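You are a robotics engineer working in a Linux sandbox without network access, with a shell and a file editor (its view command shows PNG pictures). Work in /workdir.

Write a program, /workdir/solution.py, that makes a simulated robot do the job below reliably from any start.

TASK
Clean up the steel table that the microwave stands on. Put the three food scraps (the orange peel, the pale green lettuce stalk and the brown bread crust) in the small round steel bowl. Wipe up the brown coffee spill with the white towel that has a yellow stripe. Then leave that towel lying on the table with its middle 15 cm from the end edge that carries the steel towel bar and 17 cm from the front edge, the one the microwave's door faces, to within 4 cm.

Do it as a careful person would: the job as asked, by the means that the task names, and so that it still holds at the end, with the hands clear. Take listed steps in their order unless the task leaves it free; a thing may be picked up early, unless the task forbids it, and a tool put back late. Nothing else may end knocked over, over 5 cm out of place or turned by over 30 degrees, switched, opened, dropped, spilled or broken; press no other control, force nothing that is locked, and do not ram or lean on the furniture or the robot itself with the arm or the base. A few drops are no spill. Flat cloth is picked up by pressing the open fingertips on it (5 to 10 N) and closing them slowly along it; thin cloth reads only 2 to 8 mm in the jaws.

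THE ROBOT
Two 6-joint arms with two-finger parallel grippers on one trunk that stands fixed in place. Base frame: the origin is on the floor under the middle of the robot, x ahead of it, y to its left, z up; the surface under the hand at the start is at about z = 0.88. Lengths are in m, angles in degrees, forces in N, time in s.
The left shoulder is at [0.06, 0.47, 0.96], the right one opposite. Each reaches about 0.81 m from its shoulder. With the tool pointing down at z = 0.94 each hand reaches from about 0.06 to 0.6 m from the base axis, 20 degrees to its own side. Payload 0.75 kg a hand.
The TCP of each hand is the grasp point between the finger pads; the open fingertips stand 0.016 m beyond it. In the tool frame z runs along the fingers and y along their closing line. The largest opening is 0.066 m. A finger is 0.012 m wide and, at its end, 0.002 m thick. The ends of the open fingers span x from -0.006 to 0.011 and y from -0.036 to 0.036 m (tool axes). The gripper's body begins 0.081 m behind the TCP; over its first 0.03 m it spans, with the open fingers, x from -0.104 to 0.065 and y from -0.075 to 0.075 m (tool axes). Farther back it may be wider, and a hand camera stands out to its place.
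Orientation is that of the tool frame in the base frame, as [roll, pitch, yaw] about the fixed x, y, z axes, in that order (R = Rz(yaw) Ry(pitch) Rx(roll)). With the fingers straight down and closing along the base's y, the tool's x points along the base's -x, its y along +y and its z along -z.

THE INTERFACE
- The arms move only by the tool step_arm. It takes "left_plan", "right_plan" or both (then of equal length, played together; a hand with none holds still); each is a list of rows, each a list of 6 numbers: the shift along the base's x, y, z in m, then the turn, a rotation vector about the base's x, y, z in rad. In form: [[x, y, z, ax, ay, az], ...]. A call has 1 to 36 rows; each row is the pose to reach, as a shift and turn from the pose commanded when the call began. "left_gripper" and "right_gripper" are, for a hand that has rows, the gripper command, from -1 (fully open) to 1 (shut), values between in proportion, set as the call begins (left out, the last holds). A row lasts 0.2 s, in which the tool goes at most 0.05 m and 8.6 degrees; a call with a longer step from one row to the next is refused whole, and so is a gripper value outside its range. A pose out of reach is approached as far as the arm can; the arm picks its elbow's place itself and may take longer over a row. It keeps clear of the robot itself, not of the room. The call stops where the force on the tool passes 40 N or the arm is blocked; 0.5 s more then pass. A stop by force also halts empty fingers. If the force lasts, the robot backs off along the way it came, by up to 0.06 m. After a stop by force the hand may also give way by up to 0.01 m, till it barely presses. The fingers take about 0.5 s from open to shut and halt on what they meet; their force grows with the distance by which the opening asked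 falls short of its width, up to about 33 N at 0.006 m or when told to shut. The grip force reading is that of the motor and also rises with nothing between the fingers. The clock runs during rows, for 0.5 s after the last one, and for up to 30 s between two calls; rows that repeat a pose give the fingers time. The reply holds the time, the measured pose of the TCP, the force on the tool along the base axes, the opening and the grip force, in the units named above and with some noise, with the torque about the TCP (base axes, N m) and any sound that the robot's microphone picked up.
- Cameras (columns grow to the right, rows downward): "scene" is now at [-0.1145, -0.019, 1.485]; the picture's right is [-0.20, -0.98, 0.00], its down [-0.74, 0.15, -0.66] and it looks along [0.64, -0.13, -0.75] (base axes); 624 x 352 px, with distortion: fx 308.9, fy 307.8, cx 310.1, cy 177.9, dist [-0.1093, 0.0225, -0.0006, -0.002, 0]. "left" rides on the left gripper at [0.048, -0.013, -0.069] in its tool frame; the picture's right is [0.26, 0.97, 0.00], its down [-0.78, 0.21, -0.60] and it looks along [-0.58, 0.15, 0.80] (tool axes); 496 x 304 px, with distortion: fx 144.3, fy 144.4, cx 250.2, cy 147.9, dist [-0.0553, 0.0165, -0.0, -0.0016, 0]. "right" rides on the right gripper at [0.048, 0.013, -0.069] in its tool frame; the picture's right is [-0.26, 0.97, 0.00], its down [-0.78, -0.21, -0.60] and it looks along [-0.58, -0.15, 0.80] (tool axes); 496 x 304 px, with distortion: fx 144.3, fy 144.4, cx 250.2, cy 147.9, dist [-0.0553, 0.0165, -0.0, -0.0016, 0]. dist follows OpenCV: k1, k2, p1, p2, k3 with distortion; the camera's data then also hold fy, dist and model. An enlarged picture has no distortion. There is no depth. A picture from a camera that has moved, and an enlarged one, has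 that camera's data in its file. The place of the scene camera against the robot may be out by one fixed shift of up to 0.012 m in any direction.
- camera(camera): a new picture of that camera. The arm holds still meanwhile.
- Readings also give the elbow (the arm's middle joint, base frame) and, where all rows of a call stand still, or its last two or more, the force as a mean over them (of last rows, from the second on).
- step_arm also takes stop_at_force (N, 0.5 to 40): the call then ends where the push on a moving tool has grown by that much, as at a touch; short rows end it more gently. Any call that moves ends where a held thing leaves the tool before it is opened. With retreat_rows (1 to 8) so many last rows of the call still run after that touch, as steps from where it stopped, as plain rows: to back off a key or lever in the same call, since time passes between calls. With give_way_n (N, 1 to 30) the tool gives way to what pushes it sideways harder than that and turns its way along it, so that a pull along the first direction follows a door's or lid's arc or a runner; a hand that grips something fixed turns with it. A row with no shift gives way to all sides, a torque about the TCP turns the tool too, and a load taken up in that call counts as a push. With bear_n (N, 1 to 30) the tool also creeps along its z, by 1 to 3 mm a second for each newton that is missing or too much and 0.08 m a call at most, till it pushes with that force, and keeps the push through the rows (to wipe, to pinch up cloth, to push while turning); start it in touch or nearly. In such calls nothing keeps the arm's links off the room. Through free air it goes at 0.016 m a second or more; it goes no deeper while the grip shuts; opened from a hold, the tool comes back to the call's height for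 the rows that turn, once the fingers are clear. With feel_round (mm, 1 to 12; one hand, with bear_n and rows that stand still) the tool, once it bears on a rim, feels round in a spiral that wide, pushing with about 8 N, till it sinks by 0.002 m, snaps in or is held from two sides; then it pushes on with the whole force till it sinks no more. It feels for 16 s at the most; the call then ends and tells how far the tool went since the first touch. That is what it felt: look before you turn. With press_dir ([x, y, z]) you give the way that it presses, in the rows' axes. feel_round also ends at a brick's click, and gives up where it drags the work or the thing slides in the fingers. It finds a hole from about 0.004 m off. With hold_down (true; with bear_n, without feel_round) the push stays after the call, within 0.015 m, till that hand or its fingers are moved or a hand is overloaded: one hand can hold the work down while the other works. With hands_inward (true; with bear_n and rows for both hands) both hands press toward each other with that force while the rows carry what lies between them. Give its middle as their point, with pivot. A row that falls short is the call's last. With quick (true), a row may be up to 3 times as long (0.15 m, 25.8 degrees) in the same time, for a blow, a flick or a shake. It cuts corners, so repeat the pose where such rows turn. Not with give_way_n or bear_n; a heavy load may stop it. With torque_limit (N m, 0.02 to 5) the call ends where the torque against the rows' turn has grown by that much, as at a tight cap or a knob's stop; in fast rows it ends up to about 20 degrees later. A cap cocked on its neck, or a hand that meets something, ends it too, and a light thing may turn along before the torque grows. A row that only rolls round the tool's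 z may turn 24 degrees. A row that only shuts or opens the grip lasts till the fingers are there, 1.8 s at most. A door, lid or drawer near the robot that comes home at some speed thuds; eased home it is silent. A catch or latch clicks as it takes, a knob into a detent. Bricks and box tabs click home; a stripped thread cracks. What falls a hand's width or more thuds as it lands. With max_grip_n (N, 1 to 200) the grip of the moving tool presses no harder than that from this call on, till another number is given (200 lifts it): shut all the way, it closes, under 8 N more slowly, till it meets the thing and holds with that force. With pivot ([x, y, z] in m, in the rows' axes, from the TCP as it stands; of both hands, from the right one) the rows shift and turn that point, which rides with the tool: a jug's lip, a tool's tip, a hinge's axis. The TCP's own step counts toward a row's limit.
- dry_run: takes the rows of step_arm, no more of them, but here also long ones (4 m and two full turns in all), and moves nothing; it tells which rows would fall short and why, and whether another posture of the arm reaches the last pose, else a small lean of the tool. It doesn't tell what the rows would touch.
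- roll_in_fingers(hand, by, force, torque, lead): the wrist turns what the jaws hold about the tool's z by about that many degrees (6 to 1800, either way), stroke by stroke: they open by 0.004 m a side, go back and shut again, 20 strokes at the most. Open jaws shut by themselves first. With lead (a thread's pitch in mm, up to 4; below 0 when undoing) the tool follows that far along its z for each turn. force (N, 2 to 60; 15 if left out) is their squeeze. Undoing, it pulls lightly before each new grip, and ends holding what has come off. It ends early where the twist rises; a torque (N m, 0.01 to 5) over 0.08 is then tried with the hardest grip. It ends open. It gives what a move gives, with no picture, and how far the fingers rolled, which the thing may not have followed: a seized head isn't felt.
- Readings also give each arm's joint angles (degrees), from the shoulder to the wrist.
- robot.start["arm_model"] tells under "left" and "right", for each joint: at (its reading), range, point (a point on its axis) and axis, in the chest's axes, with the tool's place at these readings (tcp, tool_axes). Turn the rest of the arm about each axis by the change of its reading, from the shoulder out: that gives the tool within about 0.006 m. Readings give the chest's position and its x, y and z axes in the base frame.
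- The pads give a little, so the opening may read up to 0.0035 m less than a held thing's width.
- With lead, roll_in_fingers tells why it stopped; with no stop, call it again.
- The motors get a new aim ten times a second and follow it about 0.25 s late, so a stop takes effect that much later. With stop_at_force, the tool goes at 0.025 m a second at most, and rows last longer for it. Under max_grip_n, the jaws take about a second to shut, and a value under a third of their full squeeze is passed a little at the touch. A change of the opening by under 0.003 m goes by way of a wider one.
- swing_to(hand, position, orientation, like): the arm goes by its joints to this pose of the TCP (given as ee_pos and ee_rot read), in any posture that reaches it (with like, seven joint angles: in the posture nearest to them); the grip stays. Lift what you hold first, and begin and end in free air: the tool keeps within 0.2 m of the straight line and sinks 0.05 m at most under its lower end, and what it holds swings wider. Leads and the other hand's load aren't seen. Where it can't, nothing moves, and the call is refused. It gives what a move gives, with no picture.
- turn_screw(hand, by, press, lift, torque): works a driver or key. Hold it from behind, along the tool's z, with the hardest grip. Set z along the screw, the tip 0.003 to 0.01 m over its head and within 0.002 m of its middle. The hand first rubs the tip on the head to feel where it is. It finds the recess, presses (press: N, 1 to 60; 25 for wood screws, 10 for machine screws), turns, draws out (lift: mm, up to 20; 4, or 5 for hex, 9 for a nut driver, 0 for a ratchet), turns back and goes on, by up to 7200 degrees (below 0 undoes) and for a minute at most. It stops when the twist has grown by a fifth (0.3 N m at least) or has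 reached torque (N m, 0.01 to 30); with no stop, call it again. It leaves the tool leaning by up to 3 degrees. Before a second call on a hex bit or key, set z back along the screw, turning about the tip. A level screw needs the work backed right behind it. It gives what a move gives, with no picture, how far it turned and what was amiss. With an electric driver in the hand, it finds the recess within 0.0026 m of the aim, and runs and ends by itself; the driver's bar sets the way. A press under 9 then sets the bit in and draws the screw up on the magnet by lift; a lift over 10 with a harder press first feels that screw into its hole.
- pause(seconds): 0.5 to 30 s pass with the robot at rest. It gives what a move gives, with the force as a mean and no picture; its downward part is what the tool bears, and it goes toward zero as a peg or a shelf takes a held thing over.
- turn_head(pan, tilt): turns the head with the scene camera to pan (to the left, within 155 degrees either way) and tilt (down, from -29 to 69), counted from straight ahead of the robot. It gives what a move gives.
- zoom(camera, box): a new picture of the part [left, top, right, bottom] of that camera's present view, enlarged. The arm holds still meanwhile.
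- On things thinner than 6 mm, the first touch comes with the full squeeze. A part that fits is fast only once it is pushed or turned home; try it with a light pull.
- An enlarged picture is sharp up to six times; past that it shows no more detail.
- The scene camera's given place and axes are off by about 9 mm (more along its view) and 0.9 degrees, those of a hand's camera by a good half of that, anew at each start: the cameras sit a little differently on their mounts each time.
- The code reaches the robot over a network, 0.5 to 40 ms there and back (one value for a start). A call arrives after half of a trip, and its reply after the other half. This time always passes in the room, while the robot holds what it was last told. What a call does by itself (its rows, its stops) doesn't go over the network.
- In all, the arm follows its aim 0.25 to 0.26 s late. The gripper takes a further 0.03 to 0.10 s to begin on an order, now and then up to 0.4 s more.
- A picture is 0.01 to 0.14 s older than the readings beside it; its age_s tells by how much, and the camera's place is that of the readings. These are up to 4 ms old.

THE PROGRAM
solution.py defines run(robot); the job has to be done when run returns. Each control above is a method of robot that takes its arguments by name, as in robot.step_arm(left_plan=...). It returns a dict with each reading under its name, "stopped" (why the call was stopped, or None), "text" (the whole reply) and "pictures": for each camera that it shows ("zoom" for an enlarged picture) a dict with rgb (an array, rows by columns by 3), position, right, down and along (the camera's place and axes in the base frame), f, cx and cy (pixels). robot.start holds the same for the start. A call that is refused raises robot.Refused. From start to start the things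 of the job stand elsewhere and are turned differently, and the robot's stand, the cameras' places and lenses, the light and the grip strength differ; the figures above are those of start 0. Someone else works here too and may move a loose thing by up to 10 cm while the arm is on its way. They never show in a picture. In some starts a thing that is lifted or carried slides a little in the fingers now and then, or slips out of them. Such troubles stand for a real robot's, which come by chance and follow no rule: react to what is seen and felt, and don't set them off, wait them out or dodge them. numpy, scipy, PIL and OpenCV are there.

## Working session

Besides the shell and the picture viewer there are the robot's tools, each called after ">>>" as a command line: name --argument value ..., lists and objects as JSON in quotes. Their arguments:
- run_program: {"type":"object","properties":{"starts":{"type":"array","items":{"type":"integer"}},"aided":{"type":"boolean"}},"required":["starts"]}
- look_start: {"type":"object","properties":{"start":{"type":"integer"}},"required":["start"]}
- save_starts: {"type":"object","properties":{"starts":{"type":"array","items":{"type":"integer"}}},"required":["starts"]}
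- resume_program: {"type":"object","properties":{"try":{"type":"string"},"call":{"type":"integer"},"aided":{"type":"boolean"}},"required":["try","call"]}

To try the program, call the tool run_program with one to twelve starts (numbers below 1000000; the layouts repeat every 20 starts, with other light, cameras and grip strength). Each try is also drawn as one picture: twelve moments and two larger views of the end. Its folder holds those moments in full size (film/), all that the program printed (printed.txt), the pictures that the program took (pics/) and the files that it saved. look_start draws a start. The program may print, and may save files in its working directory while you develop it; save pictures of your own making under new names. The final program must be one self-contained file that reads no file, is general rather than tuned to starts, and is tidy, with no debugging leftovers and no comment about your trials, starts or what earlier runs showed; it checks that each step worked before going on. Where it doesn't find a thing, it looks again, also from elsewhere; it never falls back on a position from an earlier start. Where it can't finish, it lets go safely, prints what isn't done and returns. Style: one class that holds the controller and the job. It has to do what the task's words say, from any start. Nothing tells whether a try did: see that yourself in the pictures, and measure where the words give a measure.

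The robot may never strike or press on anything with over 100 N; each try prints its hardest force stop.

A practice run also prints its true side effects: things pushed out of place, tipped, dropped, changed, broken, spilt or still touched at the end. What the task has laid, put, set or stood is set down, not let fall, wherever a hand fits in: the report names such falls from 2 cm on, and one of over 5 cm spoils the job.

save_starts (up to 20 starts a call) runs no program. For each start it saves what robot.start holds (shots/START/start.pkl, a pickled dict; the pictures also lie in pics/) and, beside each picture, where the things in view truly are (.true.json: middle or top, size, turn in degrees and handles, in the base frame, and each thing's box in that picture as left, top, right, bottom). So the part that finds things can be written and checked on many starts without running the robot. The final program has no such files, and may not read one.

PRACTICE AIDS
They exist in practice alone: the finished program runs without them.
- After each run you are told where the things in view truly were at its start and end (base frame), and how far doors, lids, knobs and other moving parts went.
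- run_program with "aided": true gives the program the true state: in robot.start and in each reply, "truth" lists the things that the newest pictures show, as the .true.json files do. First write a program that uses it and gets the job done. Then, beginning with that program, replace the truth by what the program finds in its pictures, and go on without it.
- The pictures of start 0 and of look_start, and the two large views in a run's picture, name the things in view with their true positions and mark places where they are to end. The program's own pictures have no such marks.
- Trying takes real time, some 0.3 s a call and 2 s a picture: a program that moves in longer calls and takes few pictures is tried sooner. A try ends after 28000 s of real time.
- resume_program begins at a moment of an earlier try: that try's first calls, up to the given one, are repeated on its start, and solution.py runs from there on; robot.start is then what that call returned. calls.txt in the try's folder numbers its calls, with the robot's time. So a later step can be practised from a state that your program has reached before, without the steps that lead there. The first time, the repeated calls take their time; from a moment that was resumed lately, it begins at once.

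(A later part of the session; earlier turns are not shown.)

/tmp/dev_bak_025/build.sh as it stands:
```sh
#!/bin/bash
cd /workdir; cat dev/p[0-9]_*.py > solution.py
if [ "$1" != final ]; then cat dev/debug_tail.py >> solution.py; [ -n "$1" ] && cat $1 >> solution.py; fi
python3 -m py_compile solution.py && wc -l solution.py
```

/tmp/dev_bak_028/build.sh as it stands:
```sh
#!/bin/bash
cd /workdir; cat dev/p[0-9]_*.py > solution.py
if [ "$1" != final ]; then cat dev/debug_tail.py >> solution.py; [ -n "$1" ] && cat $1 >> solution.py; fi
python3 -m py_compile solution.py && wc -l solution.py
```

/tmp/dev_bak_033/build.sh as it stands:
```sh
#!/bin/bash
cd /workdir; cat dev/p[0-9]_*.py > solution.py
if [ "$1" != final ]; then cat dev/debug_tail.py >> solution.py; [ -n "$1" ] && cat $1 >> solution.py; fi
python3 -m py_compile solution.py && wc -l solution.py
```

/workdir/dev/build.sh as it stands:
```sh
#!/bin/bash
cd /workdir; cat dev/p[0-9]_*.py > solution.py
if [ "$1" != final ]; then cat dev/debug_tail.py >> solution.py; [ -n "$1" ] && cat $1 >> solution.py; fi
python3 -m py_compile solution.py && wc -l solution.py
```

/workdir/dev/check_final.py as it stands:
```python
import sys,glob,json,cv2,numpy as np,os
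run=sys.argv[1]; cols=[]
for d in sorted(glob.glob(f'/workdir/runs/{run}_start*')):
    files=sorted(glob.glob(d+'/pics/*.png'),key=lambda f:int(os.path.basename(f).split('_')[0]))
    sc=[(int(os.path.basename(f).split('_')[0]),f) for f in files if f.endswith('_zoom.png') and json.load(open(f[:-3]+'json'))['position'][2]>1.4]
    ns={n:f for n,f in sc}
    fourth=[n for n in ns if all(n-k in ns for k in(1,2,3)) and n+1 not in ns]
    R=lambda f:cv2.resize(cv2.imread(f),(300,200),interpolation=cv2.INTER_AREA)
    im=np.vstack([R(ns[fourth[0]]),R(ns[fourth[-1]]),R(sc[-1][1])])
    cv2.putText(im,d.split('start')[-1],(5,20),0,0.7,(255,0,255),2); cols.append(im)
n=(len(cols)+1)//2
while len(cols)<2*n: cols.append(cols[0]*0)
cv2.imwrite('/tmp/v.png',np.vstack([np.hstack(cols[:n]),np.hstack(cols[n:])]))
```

View /tmp/v.png

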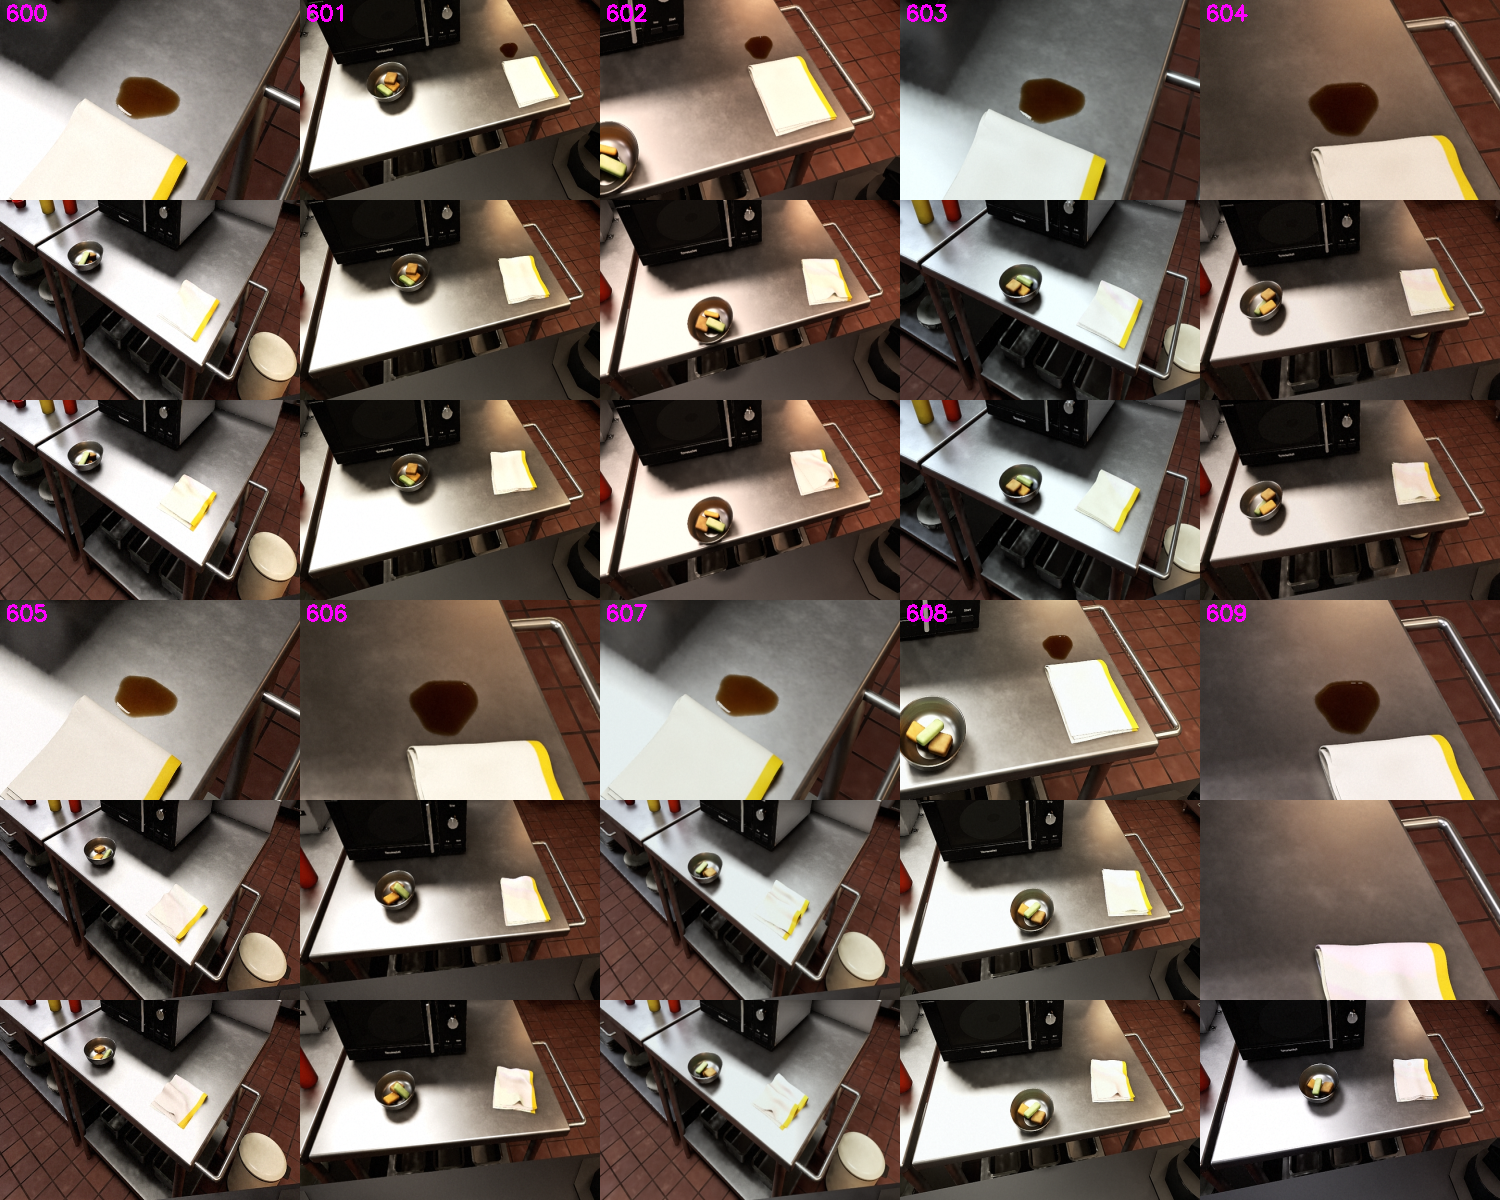

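>>> run_program --starts '[610,611,612,613,614,615,616,617,618,619]'

```text
start 610: the program ran to its end; ended at 420 s after 248 calls; force stops 0; side effects: none; picture: runs/035_start610/film.png
truly, at the start (base frame, m): orange peel middle [0.456, -0.047, 0.887], turned 62.0 degrees; soup bowl middle [0.68, 0.178, 0.906], turned 100.0 degrees; lettuce stalk middle [0.409, -0.011, 0.888], turned 33.0 degrees; bread crust middle [0.665, -0.175, 0.889], turned -60.0 degrees; yellow-striped bar towel middle [0.39, -0.173, 0.884], its own corners [[0.38, -0.058, 0.881], [0.374, -0.063, 0.883], [0.379, -0.067, 0.884], [0.385, -0.068, 0.885]], 26% lying open; microwave time dial middle [0.724, -0.142, 1.037], turned to 0.0 degrees (shut 0.0, open 330.0)
truly, at the end (base frame, m): orange peel middle [0.64, 0.196, 0.91], turned 64.0 degrees; soup bowl middle [0.668, 0.181, 0.906], turned 97.0 degrees; bread crust middle [0.666, 0.162, 0.909], turned 73.0 degrees; yellow-striped bar towel middle [0.446, -0.175, 0.885], its own corners [[0.437, -0.059, 0.881], [0.431, -0.064, 0.882], [0.448, -0.078, 0.884], [0.465, -0.084, 0.886]], 27% lying open; microwave table top [0.798, -0.147, 0.88], turned -135.0 degrees
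truly, parts that move: microwave time dial turns from 0 (shut) to 330 (open) degrees: 0 at the start, 0 to 0 on the way, 0 at the end; microwave start button slides from 0 (shut) to 2 (open) mm: -0 at the start, -0 to -0 on the way, -0 at the end; microwave stop button slides from 0 (shut) to 2 (open) mm: -0 at the start, -0 to -0 on the way, -0 at the end; microwave door turns from 0 (shut) to 100 (open) degrees: 0 at the start, 0 to 0 on the way, 0 at the end
Looking again, because the fingers closed on nothing.
Looking again, because a scrap is no longer where it was.
Done: putting the scraps in the bowl.
Done: leaving the bowl in its place.
Done: wiping up the spill.
Done: laying the towel in its place.

start 611: the program ran to its end; ended at 356 s after 238 calls; force stops 0; side effects: none; picture: runs/035_start611/film.png
truly, at the start (base frame, m): orange peel middle [0.265, 0.458, 0.887], turned 117.0 degrees; soup bowl middle [0.345, 0.6, 0.906], turned -55.0 degrees; lettuce stalk middle [0.48, 0.421, 0.888], turned -69.0 degrees; bread crust middle [0.526, 0.568, 0.889], turned -102.0 degrees; yellow-striped bar towel middle [0.348, 0.303, 0.884], its own corners [[0.26, 0.377, 0.881], [0.259, 0.37, 0.883], [0.265, 0.37, 0.884], [0.271, 0.374, 0.885]], 26% lying open; microwave time dial middle [0.563, 0.561, 1.037], turned to 0.0 degrees (shut 0.0, open 330.0); microwave start button middle [0.572, 0.54, 0.929], slid to -0.0 (shut 0.0, open 0.002)
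truly, at the end (base frame, m): orange peel middle [0.327, 0.587, 0.91], turned -159.0 degrees; soup bowl middle [0.351, 0.601, 0.906], turned -55.0 degrees; lettuce stalk middle [0.358, 0.591, 0.898], turned 19.0 degrees; bread crust middle [0.356, 0.626, 0.912], turned -109.0 degrees; yellow-striped bar towel middle [0.387, 0.338, 0.885], its own corners [[0.317, 0.427, 0.881], [0.316, 0.423, 0.883], [0.324, 0.423, 0.885], [0.33, 0.426, 0.885]], 28% lying open
truly, parts that move: microwave time dial turns from 0 (shut) to 330 (open) degrees: 0 at the start, 0 to 0 on the way, 0 at the end; microwave start button slides from 0 (shut) to 2 (open) mm: -0 at the start, -0 to -0 on the way, -0 at the end; microwave stop button slides from 0 (shut) to 2 (open) mm: -0 at the start, -0 to -0 on the way, -0 at the end; microwave door turns from 0 (shut) to 100 (open) degrees: 0 at the start, 0 to 0 on the way, 0 at the end; microwave turntable turns from 0 (shut) to 90 (open) degrees: 0 at the start, 0 to 0 on the way, 0 at the end
Done: putting the scraps in the bowl.
Done: leaving the bowl in its place.
Done: wiping up the spill.
Done: laying the towel in its place.

start 612: the program ran to its end; ended at 367 s after 235 calls; force stops 0; side effects: none; picture: runs/035_start612/film.png
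truly, at the start (base frame, m): orange peel middle [0.319, -0.197, 0.887], turned -8.0 degrees; soup bowl middle [0.467, 0.045, 0.906], turned 169.0 degrees; lettuce stalk middle [0.402, -0.209, 0.888], turned -24.0 degrees; bread crust middle [0.56, -0.131, 0.889], turned 134.0 degrees; yellow-striped bar towel middle [0.398, -0.347, 0.884], its own corners [[0.31, -0.273, 0.881], [0.309, -0.28, 0.883], [0.315, -0.28, 0.884], [0.32, -0.276, 0.885]], 26% lying open; oil bottle lid middle [0.48, 0.58, 1.083], turned -90.0 degrees; hot sauce bottle lid middle [0.55, 0.48, 1.083], turned -90.0 degrees; oil bottle middle [0.48, 0.58, 0.984], turned -90.0 degrees; hot sauce bottle middle [0.55, 0.48, 0.984], turned -90.0 degrees; dip cup middle [0.42, 0.75, 0.898], turned -90.0 degrees; microwave time dial middle [0.613, -0.089, 1.037], turned to 0.0 degrees (shut 0.0, open 330.0); microwave start button middle [0.622, -0.111, 0.929], slid to -0.0 (shut 0.0, open 0.002); microwave door middle [0.638, 0.156, 1.031], turned to 0.0 degrees (shut 0.0, open 100.0); microwave stop button middle [0.622, -0.067, 0.929], slid to -0.0 (shut 0.0, open 0.002); dip cup middle [0.42, 0.85, 0.898], turned -90.0 degrees
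truly, at the end (base frame, m): orange peel middle [0.459, 0.055, 0.904], turned 38.0 degrees; soup bowl middle [0.466, 0.039, 0.906], turned 175.0 degrees; lettuce stalk middle [0.477, 0.032, 0.897], turned 55.0 degrees; bread crust middle [0.442, 0.017, 0.915], turned 141.0 degrees; yellow-striped bar towel middle [0.452, -0.315, 0.887], its own corners [[0.363, -0.245, 0.881], [0.362, -0.251, 0.882], [0.38, -0.249, 0.884], [0.378, -0.268, 0.894]], 24% lying open; oil bottle lid middle [0.48, 0.58, 1.083], turned -90.0 degrees; dip cup middle [0.42, 0.75, 0.898], turned -90.0 degrees; dip cup middle [0.42, 0.85, 0.898], turned -90.0 degrees; oil bottle middle [0.48, 0.58, 0.984], turned -90.0 degrees
truly, parts that move: microwave time dial turns from 0 (shut) to 330 (open) degrees: 0 at the start, 0 to 0 on the way, 0 at the end; microwave start button slides from 0 (shut) to 2 (open) mm: -0 at the start, -0 to -0 on the way, -0 at the end; microwave door turns from 0 (shut) to 100 (open) degrees: 0 at the start, 0 to 0 on the way, 0 at the end; microwave stop button slides from 0 (shut) to 2 (open) mm: -0 at the start, -0 to -0 on the way, -0 at the end; microwave turntable turns from 0 (shut) to 90 (open) degrees: 0 at the start, 0 to 0 on the way, 0 at the end
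Looking again, because the fingers closed on nothing.
Done: putting the scraps in the bowl.
Done: leaving the bowl in its place.
Done: wiping up the spill.
Done: laying the towel in its place.

start 613: the program ran to its end; ended at 335 s after 213 calls; force stops 0; side effects: none; picture: runs/035_start613/film.png
truly, at the start (base frame, m): orange peel middle [0.331, -0.182, 0.887], turned 97.0 degrees; soup bowl middle [0.463, 0.097, 0.906], turned -38.0 degrees; lettuce stalk middle [0.463, -0.119, 0.888], turned -30.0 degrees; bread crust middle [0.434, -0.04, 0.889], turned -55.0 degrees; yellow-striped bar towel middle [0.398, -0.347, 0.884], its own corners [[0.31, -0.273, 0.881], [0.309, -0.28, 0.883], [0.315, -0.28, 0.884], [0.32, -0.276, 0.885]], 26% lying open; oil bottle lid middle [0.48, 0.58, 1.083], turned -90.0 degrees; hot sauce bottle lid middle [0.55, 0.48, 1.083], turned -90.0 degrees; oil bottle middle [0.48, 0.58, 0.984], turned -90.0 degrees; hot sauce bottle middle [0.55, 0.48, 0.984], turned -90.0 degrees; dip cup middle [0.42, 0.75, 0.898], turned -90.0 degrees; microwave time dial middle [0.613, -0.089, 1.037], turned to 0.0 degrees (shut 0.0, open 330.0); microwave door middle [0.638, 0.156, 1.031], turned to 0.0 degrees (shut 0.0, open 100.0); microwave start button middle [0.622, -0.111, 0.929], slid to -0.0 (shut 0.0, open 0.002); dip cup middle [0.42, 0.85, 0.898], turned -90.0 degrees; microwave stop button middle [0.622, -0.067, 0.929], slid to -0.0 (shut 0.0, open 0.002)
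truly, at the end (base frame, m): orange peel middle [0.463, 0.099, 0.894], turned 136.0 degrees; soup bowl middle [0.468, 0.094, 0.906], turned -44.0 degrees; lettuce stalk middle [0.498, 0.095, 0.926], turned 2.0 degrees; bread crust middle [0.487, 0.074, 0.909], turned -43.0 degrees; yellow-striped bar towel middle [0.446, -0.303, 0.886], its own corners [[0.378, -0.201, 0.881], [0.366, -0.237, 0.883], [0.373, -0.235, 0.885], [0.381, -0.233, 0.886]], 27% lying open; microwave table top [0.668, -0.04, 0.88], turned -90.0 degrees; oil bottle lid middle [0.48, 0.58, 1.083], turned -90.0 degrees; oil bottle middle [0.48, 0.58, 0.984], turned -90.0 degrees
truly, parts that move: microwave time dial turns from 0 (shut) to 330 (open) degrees: 0 at the start, 0 to 0 on the way, 0 at the end; microwave door turns from 0 (shut) to 100 (open) degrees: 0 at the start, 0 to 0 on the way, 0 at the end; microwave start button slides from 0 (shut) to 2 (open) mm: -0 at the start, -0 to -0 on the way, -0 at the end; microwave stop button slides from 0 (shut) to 2 (open) mm: -0 at the start, -0 to -0 on the way, -0 at the end; microwave turntable turns from 0 (shut) to 90 (open) degrees: 0 at the start, 0 to 0 on the way, 0 at the end
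Done: putting the scraps in the bowl.
Done: leaving the bowl in its place.
Done: wiping up the spill.
Done: laying the towel in its place.

start 614: the program ran to its end; ended at 437 s after 282 calls; force stops 0; side effects: none; picture: runs/035_start614/film.png
truly, at the start (base frame, m): orange peel middle [0.305, -0.16, 0.887], turned -102.0 degrees; soup bowl middle [0.33, 0.182, 0.906], turned -15.0 degrees; lettuce stalk middle [0.401, -0.151, 0.888], turned 160.0 degrees; bread crust middle [0.462, 0.084, 0.889], turned -137.0 degrees; yellow-striped bar towel middle [0.348, -0.297, 0.884], its own corners [[0.26, -0.223, 0.881], [0.259, -0.23, 0.883], [0.265, -0.23, 0.884], [0.27, -0.226, 0.885]], 26% lying open; hot sauce bottle lid middle [0.5, 0.53, 1.083], turned -90.0 degrees; oil bottle lid middle [0.43, 0.63, 1.083], turned -90.0 degrees; hot sauce bottle middle [0.5, 0.53, 0.984], turned -90.0 degrees; oil bottle middle [0.43, 0.63, 0.984], turned -90.0 degrees; microwave time dial middle [0.563, -0.039, 1.037], turned to 0.0 degrees (shut 0.0, open 330.0); microwave door middle [0.588, 0.206, 1.031], turned to 0.0 degrees (shut 0.0, open 100.0); microwave start button middle [0.572, -0.061, 0.929], slid to -0.0 (shut 0.0, open 0.002); microwave stop button middle [0.572, -0.017, 0.929], slid to -0.0 (shut 0.0, open 0.002); dip cup middle [0.37, 0.8, 0.898], turned -90.0 degrees
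truly, at the end (base frame, m): orange peel middle [0.319, 0.171, 0.894], turned -42.0 degrees; soup bowl middle [0.325, 0.178, 0.906], turned -10.0 degrees; lettuce stalk middle [0.316, 0.152, 0.919], turned 87.0 degrees; bread crust middle [0.334, 0.199, 0.909], turned 119.0 degrees; yellow-striped bar towel middle [0.405, -0.263, 0.886], its own corners [[0.342, -0.173, 0.881], [0.34, -0.18, 0.883], [0.347, -0.179, 0.883], [0.332, -0.181, 0.883]], 26% lying open; microwave table top [0.618, 0.01, 0.88], turned -90.0 degrees; oil bottle lid middle [0.43, 0.63, 1.083], turned -90.0 degrees; oil bottle middle [0.43, 0.63, 0.984], turned -90.0 degrees; dip cup middle [0.37, 0.8, 0.898], turned -90.0 degrees; hot sauce bottle lid middle [0.5, 0.53, 1.083], turned -90.0 degrees; hot sauce bottle middle [0.5, 0.53, 0.984], turned -90.0 degrees
truly, parts that move: microwave time dial turns from 0 (shut) to 330 (open) degrees: 0 at the start, 0 to 0 on the way, 0 at the end; microwave door turns from 0 (shut) to 100 (open) degrees: 0 at the start, 0 to 0 on the way, 0 at the end; microwave start button slides from 0 (shut) to 2 (open) mm: -0 at the start, -0 to -0 on the way, -0 at the end; microwave stop button slides from 0 (shut) to 2 (open) mm: -0 at the start, -0 to -0 on the way, -0 at the end; microwave turntable turns from 0 (shut) to 90 (open) degrees: 0 at the start, 0 to 0 on the way, 0 at the end
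Looking again, because the fingers closed on nothing.
Done: putting the scraps in the bowl.
Done: leaving the bowl in its place.
Done: wiping up the spill.
Done: laying the towel in its place.

start 615: the program ran to its end; ended at 429 s after 284 calls; force stops 0; side effects: none; picture: runs/035_start615/film.png
truly, at the start (base frame, m): orange peel middle [0.461, -0.085, 0.887], turned -104.0 degrees; soup bowl middle [0.6, 0.012, 0.906], turned -61.0 degrees; lettuce stalk middle [0.616, -0.17, 0.888], turned -140.0 degrees; bread crust middle [0.667, -0.339, 0.889], turned -122.0 degrees; yellow-striped bar towel middle [0.39, -0.244, 0.884], its own corners [[0.38, -0.129, 0.881], [0.374, -0.133, 0.883], [0.379, -0.138, 0.884], [0.385, -0.139, 0.885]], 26% lying open; microwave time dial middle [0.724, -0.213, 1.037], turned to 0.0 degrees (shut 0.0, open 330.0)
truly, at the end (base frame, m): orange peel middle [0.579, 0.009, 0.91], turned -144.0 degrees; soup bowl middle [0.598, 0.015, 0.906], turned -59.0 degrees; lettuce stalk middle [0.6, 0.017, 0.895], turned -141.0 degrees; bread crust middle [0.479, -0.136, 0.889], turned -180.0 degrees; yellow-striped bar towel middle [0.444, -0.245, 0.886], its own corners [[0.444, -0.139, 0.881], [0.441, -0.141, 0.882], [0.449, -0.146, 0.884], [0.436, -0.149, 0.886]], 25% lying open
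truly, parts that move: microwave time dial turns from 0 (shut) to 330 (open) degrees: 0 at the start, 0 to 0 on the way, 0 at the end; microwave start button slides from 0 (shut) to 2 (open) mm: -0 at the start, -0 to -0 on the way, -0 at the end; microwave stop button slides from 0 (shut) to 2 (open) mm: -0 at the start, -0 to -0 on the way, -0 at the end; microwave door turns from 0 (shut) to 100 (open) degrees: 0 at the start, 0 to 0 on the way, 0 at the end; microwave turntable turns from 0 (shut) to 90 (open) degrees: 0 at the start, 0 to 0 on the way, 0 at the end
Looking again, because the bowl is out of reach.
Looking again, because the bowl is out of reach.
Not done: putting the scraps in the bowl, because no hand can get a scrap to the bowl.
Done: leaving the bowl in its place.
Done: wiping up the spill.
Done: laying the towel in its place.

start 616: the program ran to its end; ended at 337 s after 211 calls; force stops 0; side effects: none; picture: runs/035_start616/film.png
truly, at the start (base frame, m): orange peel middle [0.407, -0.118, 0.887], turned -179.0 degrees; soup bowl middle [0.308, 0.057, 0.906], turned -103.0 degrees; lettuce stalk middle [0.378, -0.236, 0.888], turned -109.0 degrees; bread crust middle [0.473, 0.064, 0.889], turned -37.0 degrees; yellow-striped bar towel middle [0.348, -0.397, 0.884], its own corners [[0.26, -0.323, 0.881], [0.259, -0.33, 0.883], [0.265, -0.33, 0.884], [0.27, -0.326, 0.885]], 26% lying open; oil bottle lid middle [0.43, 0.53, 1.083], turned -90.0 degrees; hot sauce bottle lid middle [0.5, 0.43, 1.083], turned -90.0 degrees; oil bottle middle [0.43, 0.53, 0.984], turned -90.0 degrees; hot sauce bottle middle [0.5, 0.43, 0.984], turned -90.0 degrees; dip cup middle [0.37, 0.7, 0.898], turned -90.0 degrees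; microwave time dial middle [0.563, -0.139, 1.037], turned to 0.0 degrees (shut 0.0, open 330.0); dip cup middle [0.37, 0.8, 0.898], turned -90.0 degrees; microwave start button middle [0.572, -0.161, 0.929], slid to -0.0 (shut 0.0, open 0.002); microwave door middle [0.588, 0.106, 1.031], turned to 0.0 degrees (shut 0.0, open 100.0); microwave stop button middle [0.572, -0.117, 0.929], slid to -0.0 (shut 0.0, open 0.002)
truly, at the end (base frame, m): orange peel middle [0.297, 0.049, 0.917], turned -126.0 degrees; soup bowl middle [0.307, 0.058, 0.906], turned -105.0 degrees; lettuce stalk middle [0.295, 0.078, 0.904], turned -140.0 degrees; bread crust middle [0.31, 0.05, 0.896], turned -47.0 degrees; yellow-striped bar towel middle [0.393, -0.345, 0.884], its own corners [[0.33, -0.245, 0.881], [0.328, -0.251, 0.882], [0.334, -0.252, 0.884], [0.327, -0.301, 0.886]], 27% lying open; oil bottle lid middle [0.43, 0.53, 1.083], turned -90.0 degrees; dip cup middle [0.37, 0.7, 0.898], turned -90.0 degrees; dip cup middle [0.37, 0.8, 0.898], turned -90.0 degrees; oil bottle middle [0.43, 0.53, 0.984], turned -90.0 degrees
truly, parts that move: microwave time dial turns from 0 (shut) to 330 (open) degrees: 0 at the start, 0 to 0 on the way, 0 at the end; microwave start button slides from 0 (shut) to 2 (open) mm: -0 at the start, -0 to -0 on the way, -0 at the end; microwave door turns from 0 (shut) to 100 (open) degrees: 0 at the start, 0 to 0 on the way, 0 at the end; microwave stop button slides from 0 (shut) to 2 (open) mm: -0 at the start, -0 to -0 on the way, -0 at the end; microwave turntable turns from 0 (shut) to 90 (open) degrees: 0 at the start, 0 to 0 on the way, 0 at the end
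Done: putting the scraps in the bowl.
Done: leaving the bowl in its place.
Done: wiping up the spill.
Done: laying the towel in its place.

start 617: the program ran to its end; ended at 405 s after 254 calls; force stops 0; side effects: none; picture: runs/035_start617/film.png
truly, at the start (base frame, m): orange peel middle [0.523, -0.049, 0.887], turned -171.0 degrees; soup bowl middle [0.701, 0.106, 0.906], turned 138.0 degrees; lettuce stalk middle [0.528, -0.137, 0.888], turned 31.0 degrees; bread crust middle [0.721, -0.148, 0.889], turned -41.0 degrees; yellow-striped bar towel middle [0.425, -0.208, 0.884], its own corners [[0.415, -0.094, 0.881], [0.409, -0.098, 0.883], [0.414, -0.102, 0.884], [0.42, -0.104, 0.885]], 26% lying open
truly, at the end (base frame, m): orange peel middle [0.701, 0.115, 0.894], turned -124.0 degrees; soup bowl middle [0.705, 0.111, 0.906], turned 145.0 degrees; lettuce stalk middle [0.693, 0.122, 0.909], turned 152.0 degrees; bread crust middle [0.698, 0.13, 0.926], turned 47.0 degrees; yellow-striped bar towel middle [0.48, -0.21, 0.885], its own corners [[0.485, -0.107, 0.881], [0.479, -0.11, 0.882], [0.481, -0.107, 0.884], [0.472, -0.101, 0.884]], 26% lying open
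truly, parts that move: microwave time dial turns from 0 (shut) to 330 (open) degrees: 0 at the start, 0 to 0 on the way, 0 at the end; microwave start button slides from 0 (shut) to 2 (open) mm: -0 at the start, -0 to -0 on the way, -0 at the end; microwave stop button slides from 0 (shut) to 2 (open) mm: -0 at the start, -0 to -0 on the way, -0 at the end; microwave door turns from 0 (shut) to 100 (open) degrees: 0 at the start, 0 to 0 on the way, 0 at the end; microwave turntable turns from 0 (shut) to 90 (open) degrees: 0 at the start, 0 to 0 on the way, 0 at the end
Done: putting the scraps in the bowl.
Done: leaving the bowl in its place.
Done: wiping up the spill.
Done: laying the towel in its place.

start 618: the program ran to its end; ended at 417 s after 254 calls; force stops 0; side effects: none; picture: runs/035_start618/film.png
truly, at the start (base frame, m): orange peel middle [0.322, -0.192, 0.887], turned 24.0 degrees; soup bowl middle [0.4, 0.09, 0.906], turned 85.0 degrees; lettuce stalk middle [0.406, -0.179, 0.888], turned -43.0 degrees; bread crust middle [0.539, 0.063, 0.889], turned 55.0 degrees; yellow-striped bar towel middle [0.348, -0.297, 0.884], its own corners [[0.26, -0.223, 0.881], [0.259, -0.23, 0.883], [0.265, -0.23, 0.884], [0.27, -0.226, 0.885]], 26% lying open; hot sauce bottle lid middle [0.5, 0.53, 1.083], turned -90.0 degrees; oil bottle lid middle [0.43, 0.63, 1.083], turned -90.0 degrees; hot sauce bottle middle [0.5, 0.53, 0.984], turned -90.0 degrees; oil bottle middle [0.43, 0.63, 0.984], turned -90.0 degrees; microwave time dial middle [0.563, -0.039, 1.037], turned to 0.0 degrees (shut 0.0, open 330.0); microwave door middle [0.588, 0.206, 1.031], turned to 0.0 degrees (shut 0.0, open 100.0); microwave start button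 middle [0.572, -0.061, 0.929], slid to -0.0 (shut 0.0, open 0.002); microwave stop button middle [0.572, -0.017, 0.929], slid to -0.0 (shut 0.0, open 0.002); dip cup middle [0.37, 0.8, 0.898], turned -90.0 degrees
truly, at the end (base frame, m): orange peel middle [0.37, 0.092, 0.901], turned 73.0 degrees; soup bowl middle [0.395, 0.079, 0.906], turned 95.0 degrees; lettuce stalk middle [0.403, 0.078, 0.895], turned 84.0 degrees; bread crust middle [0.396, 0.059, 0.912], turned 40.0 degrees; yellow-striped bar towel middle [0.4, -0.249, 0.885], its own corners [[0.324, -0.159, 0.881], [0.321, -0.173, 0.883], [0.327, -0.173, 0.884], [0.332, -0.174, 0.886]], 27% lying open; microwave table top [0.618, 0.01, 0.88], turned -90.0 degrees; oil bottle lid middle [0.43, 0.63, 1.083], turned -90.0 degrees; oil bottle middle [0.43, 0.63, 0.984], turned -90.0 degrees; dip cup middle [0.37, 0.8, 0.898], turned -90.0 degrees; hot sauce bottle lid middle [0.5, 0.53, 1.083], turned -90.0 degrees; dip cup middle [0.37, 0.9, 0.898], turned -90.0 degrees; hot sauce bottle middle [0.5, 0.53, 0.984], turned -90.0 degrees
truly, parts that move: microwave time dial turns from 0 (shut) to 330 (open) degrees: 0 at the start, 0 to 0 on the way, 0 at the end; microwave door turns from 0 (shut) to 100 (open) degrees: 0 at the start, 0 to 0 on the way, 0 at the end; microwave start button slides from 0 (shut) to 2 (open) mm: -0 at the start, -0 to -0 on the way, -0 at the end; microwave stop button slides from 0 (shut) to 2 (open) mm: -0 at the start, -0 to -0 on the way, -0 at the end; microwave turntable turns from 0 (shut) to 90 (open) degrees: 0 at the start, 0 to 0 on the way, 0 at the end
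Looking again, because a scrap is no longer where it was.
Done: putting the scraps in the bowl.
Done: leaving the bowl in its place.
Done: wiping up the spill.
Done: laying the towel in its place.

start 619: the program ran to its end; ended at 446 s after 283 calls; force stops 1, the hardest at 40 N; side effects: none; picture: runs/035_start619/film.png
truly, at the start (base frame, m): orange peel middle [0.291, 0.062, 0.887], turned 15.0 degrees; soup bowl middle [0.38, 0.226, 0.906], turned 11.0 degrees; lettuce stalk middle [0.359, 0.015, 0.888], turned 95.0 degrees; bread crust middle [0.427, 0.073, 0.889], turned -164.0 degrees; yellow-striped bar towel middle [0.348, -0.297, 0.884], its own corners [[0.26, -0.223, 0.881], [0.259, -0.23, 0.883], [0.265, -0.23, 0.884], [0.271, -0.226, 0.885]], 26% lying open; microwave time dial middle [0.563, -0.038, 1.037], turned to 0.0 degrees (shut 0.0, open 330.0); microwave stop button middle [0.572, -0.016, 0.929], slid to -0.0 (shut 0.0, open 0.002); microwave door middle [0.588, 0.206, 1.031], turned to 0.0 degrees (shut 0.0, open 100.0); microwave start button middle [0.572, -0.06, 0.929], slid to -0.0 (shut 0.0, open 0.002)
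truly, at the end (base frame, m): orange peel middle [0.377, 0.259, 0.918], turned -86.0 degrees; soup bowl middle [0.381, 0.228, 0.906], turned 11.0 degrees; lettuce stalk middle [0.394, 0.211, 0.902], turned 152.0 degrees; bread crust middle [0.359, 0.237, 0.91], turned -137.0 degrees; yellow-striped bar towel middle [0.39, -0.256, 0.886], its own corners [[0.317, -0.158, 0.881], [0.308, -0.196, 0.884], [0.317, -0.189, 0.885], [0.322, -0.189, 0.886]], 27% lying open; oil bottle lid middle [0.43, 0.63, 1.083], turned -90.0 degrees; oil bottle middle [0.43, 0.63, 0.984], turned -90.0 degrees; dip cup middle [0.37, 0.8, 0.898], turned -90.0 degrees; hot sauce bottle lid middle [0.5, 0.53, 1.083], turned -90.0 degrees; dip cup middle [0.37, 0.9, 0.898], turned -90.0 degrees; hot sauce bottle middle [0.5, 0.53, 0.984], turned -90.0 degrees
truly, parts that move: microwave time dial turns from 0 (shut) to 330 (open) degrees: 0 at the start, 0 to 0 on the way, 0 at the end; microwave stop button slides from 0 (shut) to 2 (open) mm: -0 at the start, -0 to -0 on the way, -0 at the end; microwave door turns from 0 (shut) to 100 (open) degrees: 0 at the start, 0 to 0 on the way, 0 at the end; microwave start button slides from 0 (shut) to 2 (open) mm: -0 at the start, -0 to -0 on the way, -0 at the end; microwave turntable turns from 0 (shut) to 90 (open) degrees: 0 at the start, 0 to 0 on the way, 0 at the end
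Done: putting the scraps in the bowl.
Done: leaving the bowl in its place.
Looking again, because the right hand was stopped (stopped in row 16 (right hand): the force on the tool passed its limit at 40 N (the readings are from after the stop); the commanded pose is now the measured one).
Done: wiping up the spill.
Done: laying the towel in its place.
```

View /workdir/runs/035_start615/film.png

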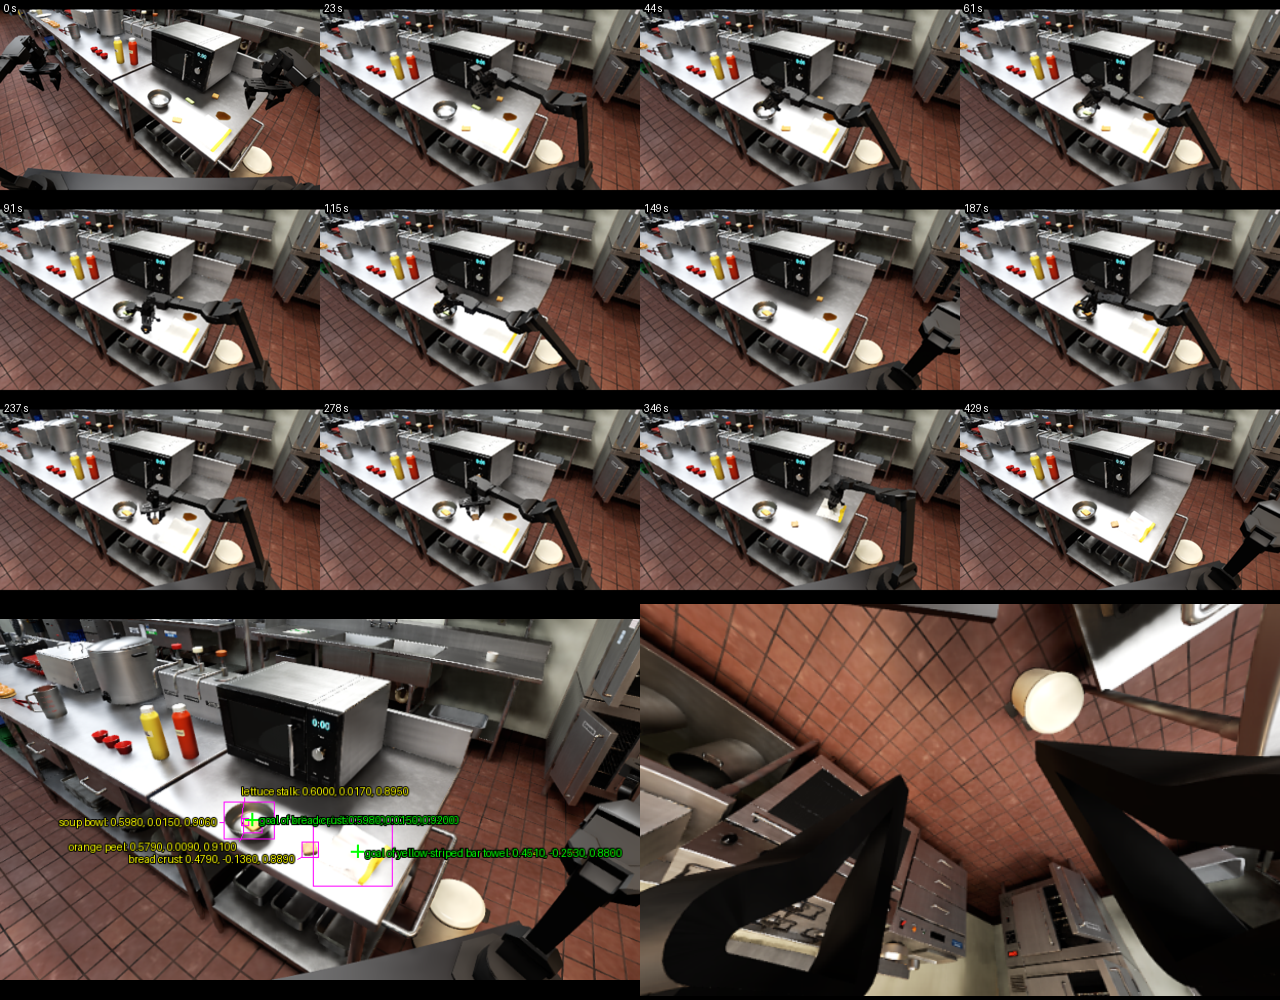

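```bash
cd /workdir && cp solution.py /tmp/solution_final_035.py && python3 dev/check_final.py 035 && dev/build.sh
```

```text
1544 solution.py
```

View /tmp/v.png

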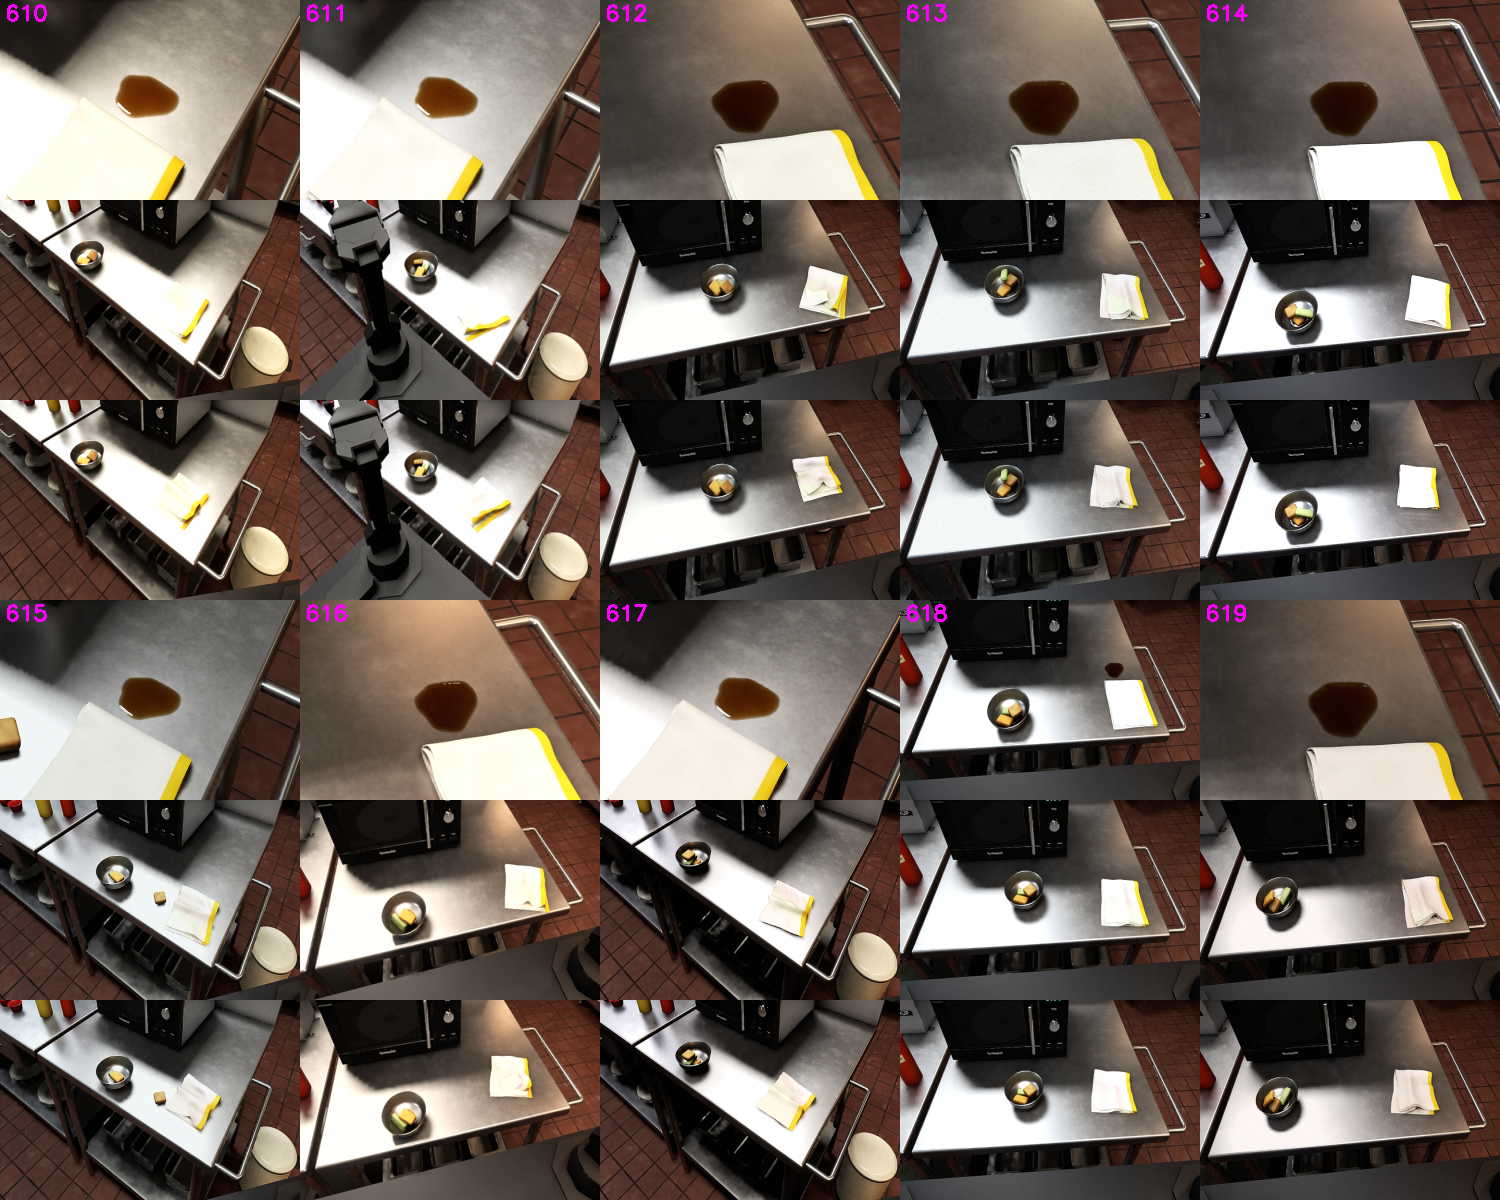

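>>> run_program --starts '[615,607,619,610]' --aided true

```text
start 615: the program ran to its end; ended at 425 s after 284 calls; force stops 1, the hardest at 40 N; side effects: none; picture: runs/036_start615/film.png
truly, at the start (base frame, m): orange peel middle [0.461, -0.085, 0.887], turned -104.0 degrees; soup bowl middle [0.6, 0.012, 0.906], turned -61.0 degrees; lettuce stalk middle [0.616, -0.17, 0.888], turned -140.0 degrees; bread crust middle [0.667, -0.339, 0.889], turned -122.0 degrees; yellow-striped bar towel middle [0.39, -0.244, 0.884], its own corners [[0.38, -0.129, 0.881], [0.374, -0.133, 0.883], [0.379, -0.138, 0.884], [0.385, -0.139, 0.885]], 26% lying open; microwave time dial middle [0.724, -0.213, 1.037], turned to 0.0 degrees (shut 0.0, open 330.0)
truly, at the end (base frame, m): orange peel middle [0.568, 0.028, 0.919], turned -149.0 degrees; soup bowl middle [0.59, 0.012, 0.906], turned -66.0 degrees; lettuce stalk middle [0.584, 0.005, 0.898], turned -142.0 degrees; bread crust middle [0.612, 0.031, 0.911], turned -50.0 degrees; yellow-striped bar towel middle [0.447, -0.252, 0.886], its own corners [[0.453, -0.144, 0.881], [0.447, -0.148, 0.882], [0.449, -0.152, 0.884], [0.433, -0.155, 0.886]], 25% lying open
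truly, parts that move: microwave time dial turns from 0 (shut) to 330 (open) degrees: 0 at the start, 0 to 0 on the way, 0 at the end; microwave start button slides from 0 (shut) to 2 (open) mm: -0 at the start, -0 to -0 on the way, -0 at the end; microwave stop button slides from 0 (shut) to 2 (open) mm: -0 at the start, -0 to -0 on the way, -0 at the end; microwave door turns from 0 (shut) to 100 (open) degrees: 0 at the start, 0 to 0 on the way, 0 at the end; microwave turntable turns from 0 (shut) to 90 (open) degrees: 0 at the start, 0 to 0 on the way, 0 at the end
Looking again, because the fingers closed on nothing.
Done: putting the scraps in the bowl.
Done: leaving the bowl in its place.
Looking again, because the right hand was stopped (stopped in row 4 (right hand): the force on the tool passed its limit at 40 N (the readings are from after the stop); the commanded pose is now the measured one).
Done: wiping up the spill.
Done: laying the towel in its place.
real 946 sim 424.6 calls 284

start 607: the program ran to its end; ended at 469 s after 286 calls; force stops 0; side effects: none; picture: runs/036_start607/film.png
truly, at the start (base frame, m): orange peel middle [0.565, -0.046, 0.887], turned 60.0 degrees; soup bowl middle [0.6, 0.093, 0.906], turned 132.0 degrees; lettuce stalk middle [0.505, -0.126, 0.888], turned -152.0 degrees; bread crust middle [0.552, -0.185, 0.889], turned -103.0 degrees; yellow-striped bar towel middle [0.39, -0.173, 0.884], its own corners [[0.38, -0.058, 0.881], [0.374, -0.063, 0.883], [0.379, -0.067, 0.884], [0.385, -0.068, 0.885]], 26% lying open; microwave table top [0.798, -0.147, 0.88], turned -135.0 degrees; microwave time dial middle [0.724, -0.142, 1.037], turned to 0.0 degrees (shut 0.0, open 330.0)
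truly, at the end (base frame, m): orange peel middle [0.595, 0.088, 0.894], turned 32.0 degrees; soup bowl middle [0.597, 0.093, 0.906], turned 133.0 degrees; lettuce stalk middle [0.618, 0.082, 0.909], turned -32.0 degrees; bread crust middle [0.569, 0.1, 0.91], turned 59.0 degrees; yellow-striped bar towel middle [0.454, -0.181, 0.885], its own corners [[0.461, -0.067, 0.881], [0.455, -0.07, 0.882], [0.459, -0.074, 0.884], [0.494, -0.105, 0.886]], 27% lying open
truly, parts that move: microwave time dial turns from 0 (shut) to 330 (open) degrees: 0 at the start, 0 to 0 on the way, 0 at the end; microwave start button slides from 0 (shut) to 2 (open) mm: -0 at the start, -0 to -0 on the way, -0 at the end; microwave stop button slides from 0 (shut) to 2 (open) mm: -0 at the start, -0 to -0 on the way, -0 at the end; microwave door turns from 0 (shut) to 100 (open) degrees: 0 at the start, 0 to 0 on the way, 0 at the end
Looking again, because the fingers closed on nothing.
Done: putting the scraps in the bowl.
Done: leaving the bowl in its place.
Done: wiping up the spill.
Done: laying the towel in its place.
real 969 sim 468.6 calls 286

start 619: the program ran to its end; ended at 458 s after 290 calls; force stops 0; side effects: none; picture: runs/036_start619/film.png
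truly, at the start (base frame, m): orange peel middle [0.291, 0.062, 0.887], turned 15.0 degrees; soup bowl middle [0.38, 0.226, 0.906], turned 11.0 degrees; lettuce stalk middle [0.359, 0.015, 0.888], turned 95.0 degrees; bread crust middle [0.427, 0.073, 0.889], turned -164.0 degrees; yellow-striped bar towel middle [0.348, -0.297, 0.884], its own corners [[0.26, -0.223, 0.881], [0.259, -0.23, 0.883], [0.265, -0.23, 0.884], [0.271, -0.226, 0.885]], 26% lying open; microwave time dial middle [0.563, -0.038, 1.037], turned to 0.0 degrees (shut 0.0, open 330.0); microwave stop button middle [0.572, -0.016, 0.929], slid to -0.0 (shut 0.0, open 0.002); microwave door middle [0.588, 0.206, 1.031], turned to 0.0 degrees (shut 0.0, open 100.0); microwave start button middle [0.572, -0.06, 0.929], slid to -0.0 (shut 0.0, open 0.002)
truly, at the end (base frame, m): orange peel middle [0.392, 0.249, 0.919], turned -70.0 degrees; soup bowl middle [0.382, 0.223, 0.906], turned 12.0 degrees; lettuce stalk middle [0.395, 0.206, 0.902], turned 141.0 degrees; bread crust middle [0.362, 0.234, 0.909], turned -129.0 degrees; yellow-striped bar towel middle [0.395, -0.251, 0.886], its own corners [[0.316, -0.162, 0.881], [0.311, -0.18, 0.883], [0.316, -0.18, 0.884], [0.332, -0.194, 0.886]], 27% lying open; oil bottle lid middle [0.43, 0.63, 1.083], turned -90.0 degrees; oil bottle middle [0.43, 0.63, 0.984], turned -90.0 degrees; hot sauce bottle lid middle [0.5, 0.53, 1.083], turned -90.0 degrees; hot sauce bottle middle [0.5, 0.53, 0.984], turned -90.0 degrees
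truly, parts that move: microwave time dial turns from 0 (shut) to 330 (open) degrees: 0 at the start, 0 to 0 on the way, 0 at the end; microwave stop button slides from 0 (shut) to 2 (open) mm: -0 at the start, -0 to -0 on the way, -0 at the end; microwave door turns from 0 (shut) to 100 (open) degrees: 0 at the start, 0 to 0 on the way, 0 at the end; microwave start button slides from 0 (shut) to 2 (open) mm: -0 at the start, -0 to -0 on the way, -0 at the end; microwave turntable turns from 0 (shut) to 90 (open) degrees: 0 at the start, 0 to 0 on the way, 0 at the end
Looking again, because the bowl is no longer where it was.
Done: putting the scraps in the bowl.
Done: leaving the bowl in its place.
Done: wiping up the spill.
Done: laying the towel in its place.
real 983 sim 458.0 calls 290

start 610: the program ran to its end; ended at 392 s after 234 calls; force stops 0; side effects: none; picture: runs/036_start610/film.png
truly, at the start (base frame, m): orange peel middle [0.456, -0.047, 0.887], turned 62.0 degrees; soup bowl middle [0.68, 0.178, 0.906], turned 100.0 degrees; lettuce stalk middle [0.409, -0.011, 0.888], turned 33.0 degrees; bread crust middle [0.665, -0.175, 0.889], turned -60.0 degrees; yellow-striped bar towel middle [0.39, -0.173, 0.884], its own corners [[0.38, -0.058, 0.881], [0.374, -0.063, 0.883], [0.379, -0.067, 0.884], [0.385, -0.068, 0.885]], 26% lying open; microwave time dial middle [0.724, -0.142, 1.037], turned to 0.0 degrees (shut 0.0, open 330.0)
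truly, at the end (base frame, m): orange peel middle [0.639, 0.184, 0.91], turned 59.0 degrees; soup bowl middle [0.665, 0.173, 0.906], turned 108.0 degrees; lettuce stalk middle [0.669, 0.174, 0.895], turned -18.0 degrees; bread crust middle [0.672, 0.146, 0.911], turned 65.0 degrees; yellow-striped bar towel middle [0.443, -0.175, 0.884], its own corners [[0.444, -0.061, 0.881], [0.437, -0.064, 0.883], [0.443, -0.069, 0.884], [0.452, -0.074, 0.886]], 27% lying open; microwave table top [0.798, -0.147, 0.88], turned -135.0 degrees
truly, parts that move: microwave time dial turns from 0 (shut) to 330 (open) degrees: 0 at the start, 0 to 0 on the way, 0 at the end; microwave start button slides from 0 (shut) to 2 (open) mm: -0 at the start, -0 to -0 on the way, -0 at the end; microwave stop button slides from 0 (shut) to 2 (open) mm: -0 at the start, -0 to -0 on the way, -0 at the end; microwave door turns from 0 (shut) to 100 (open) degrees: 0 at the start, 0 to 0 on the way, 0 at the end; microwave turntable turns from 0 (shut) to 90 (open) degrees: 0 at the start, 0 to 0 on the way, 0 at the end
Looking again, because a scrap is no longer where it was.
Done: putting the scraps in the bowl.
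Done: leaving the bowl in its place.
Done: wiping up the spill.
Done: laying the towel in its place.
real 837 sim 392.3 calls 234
```

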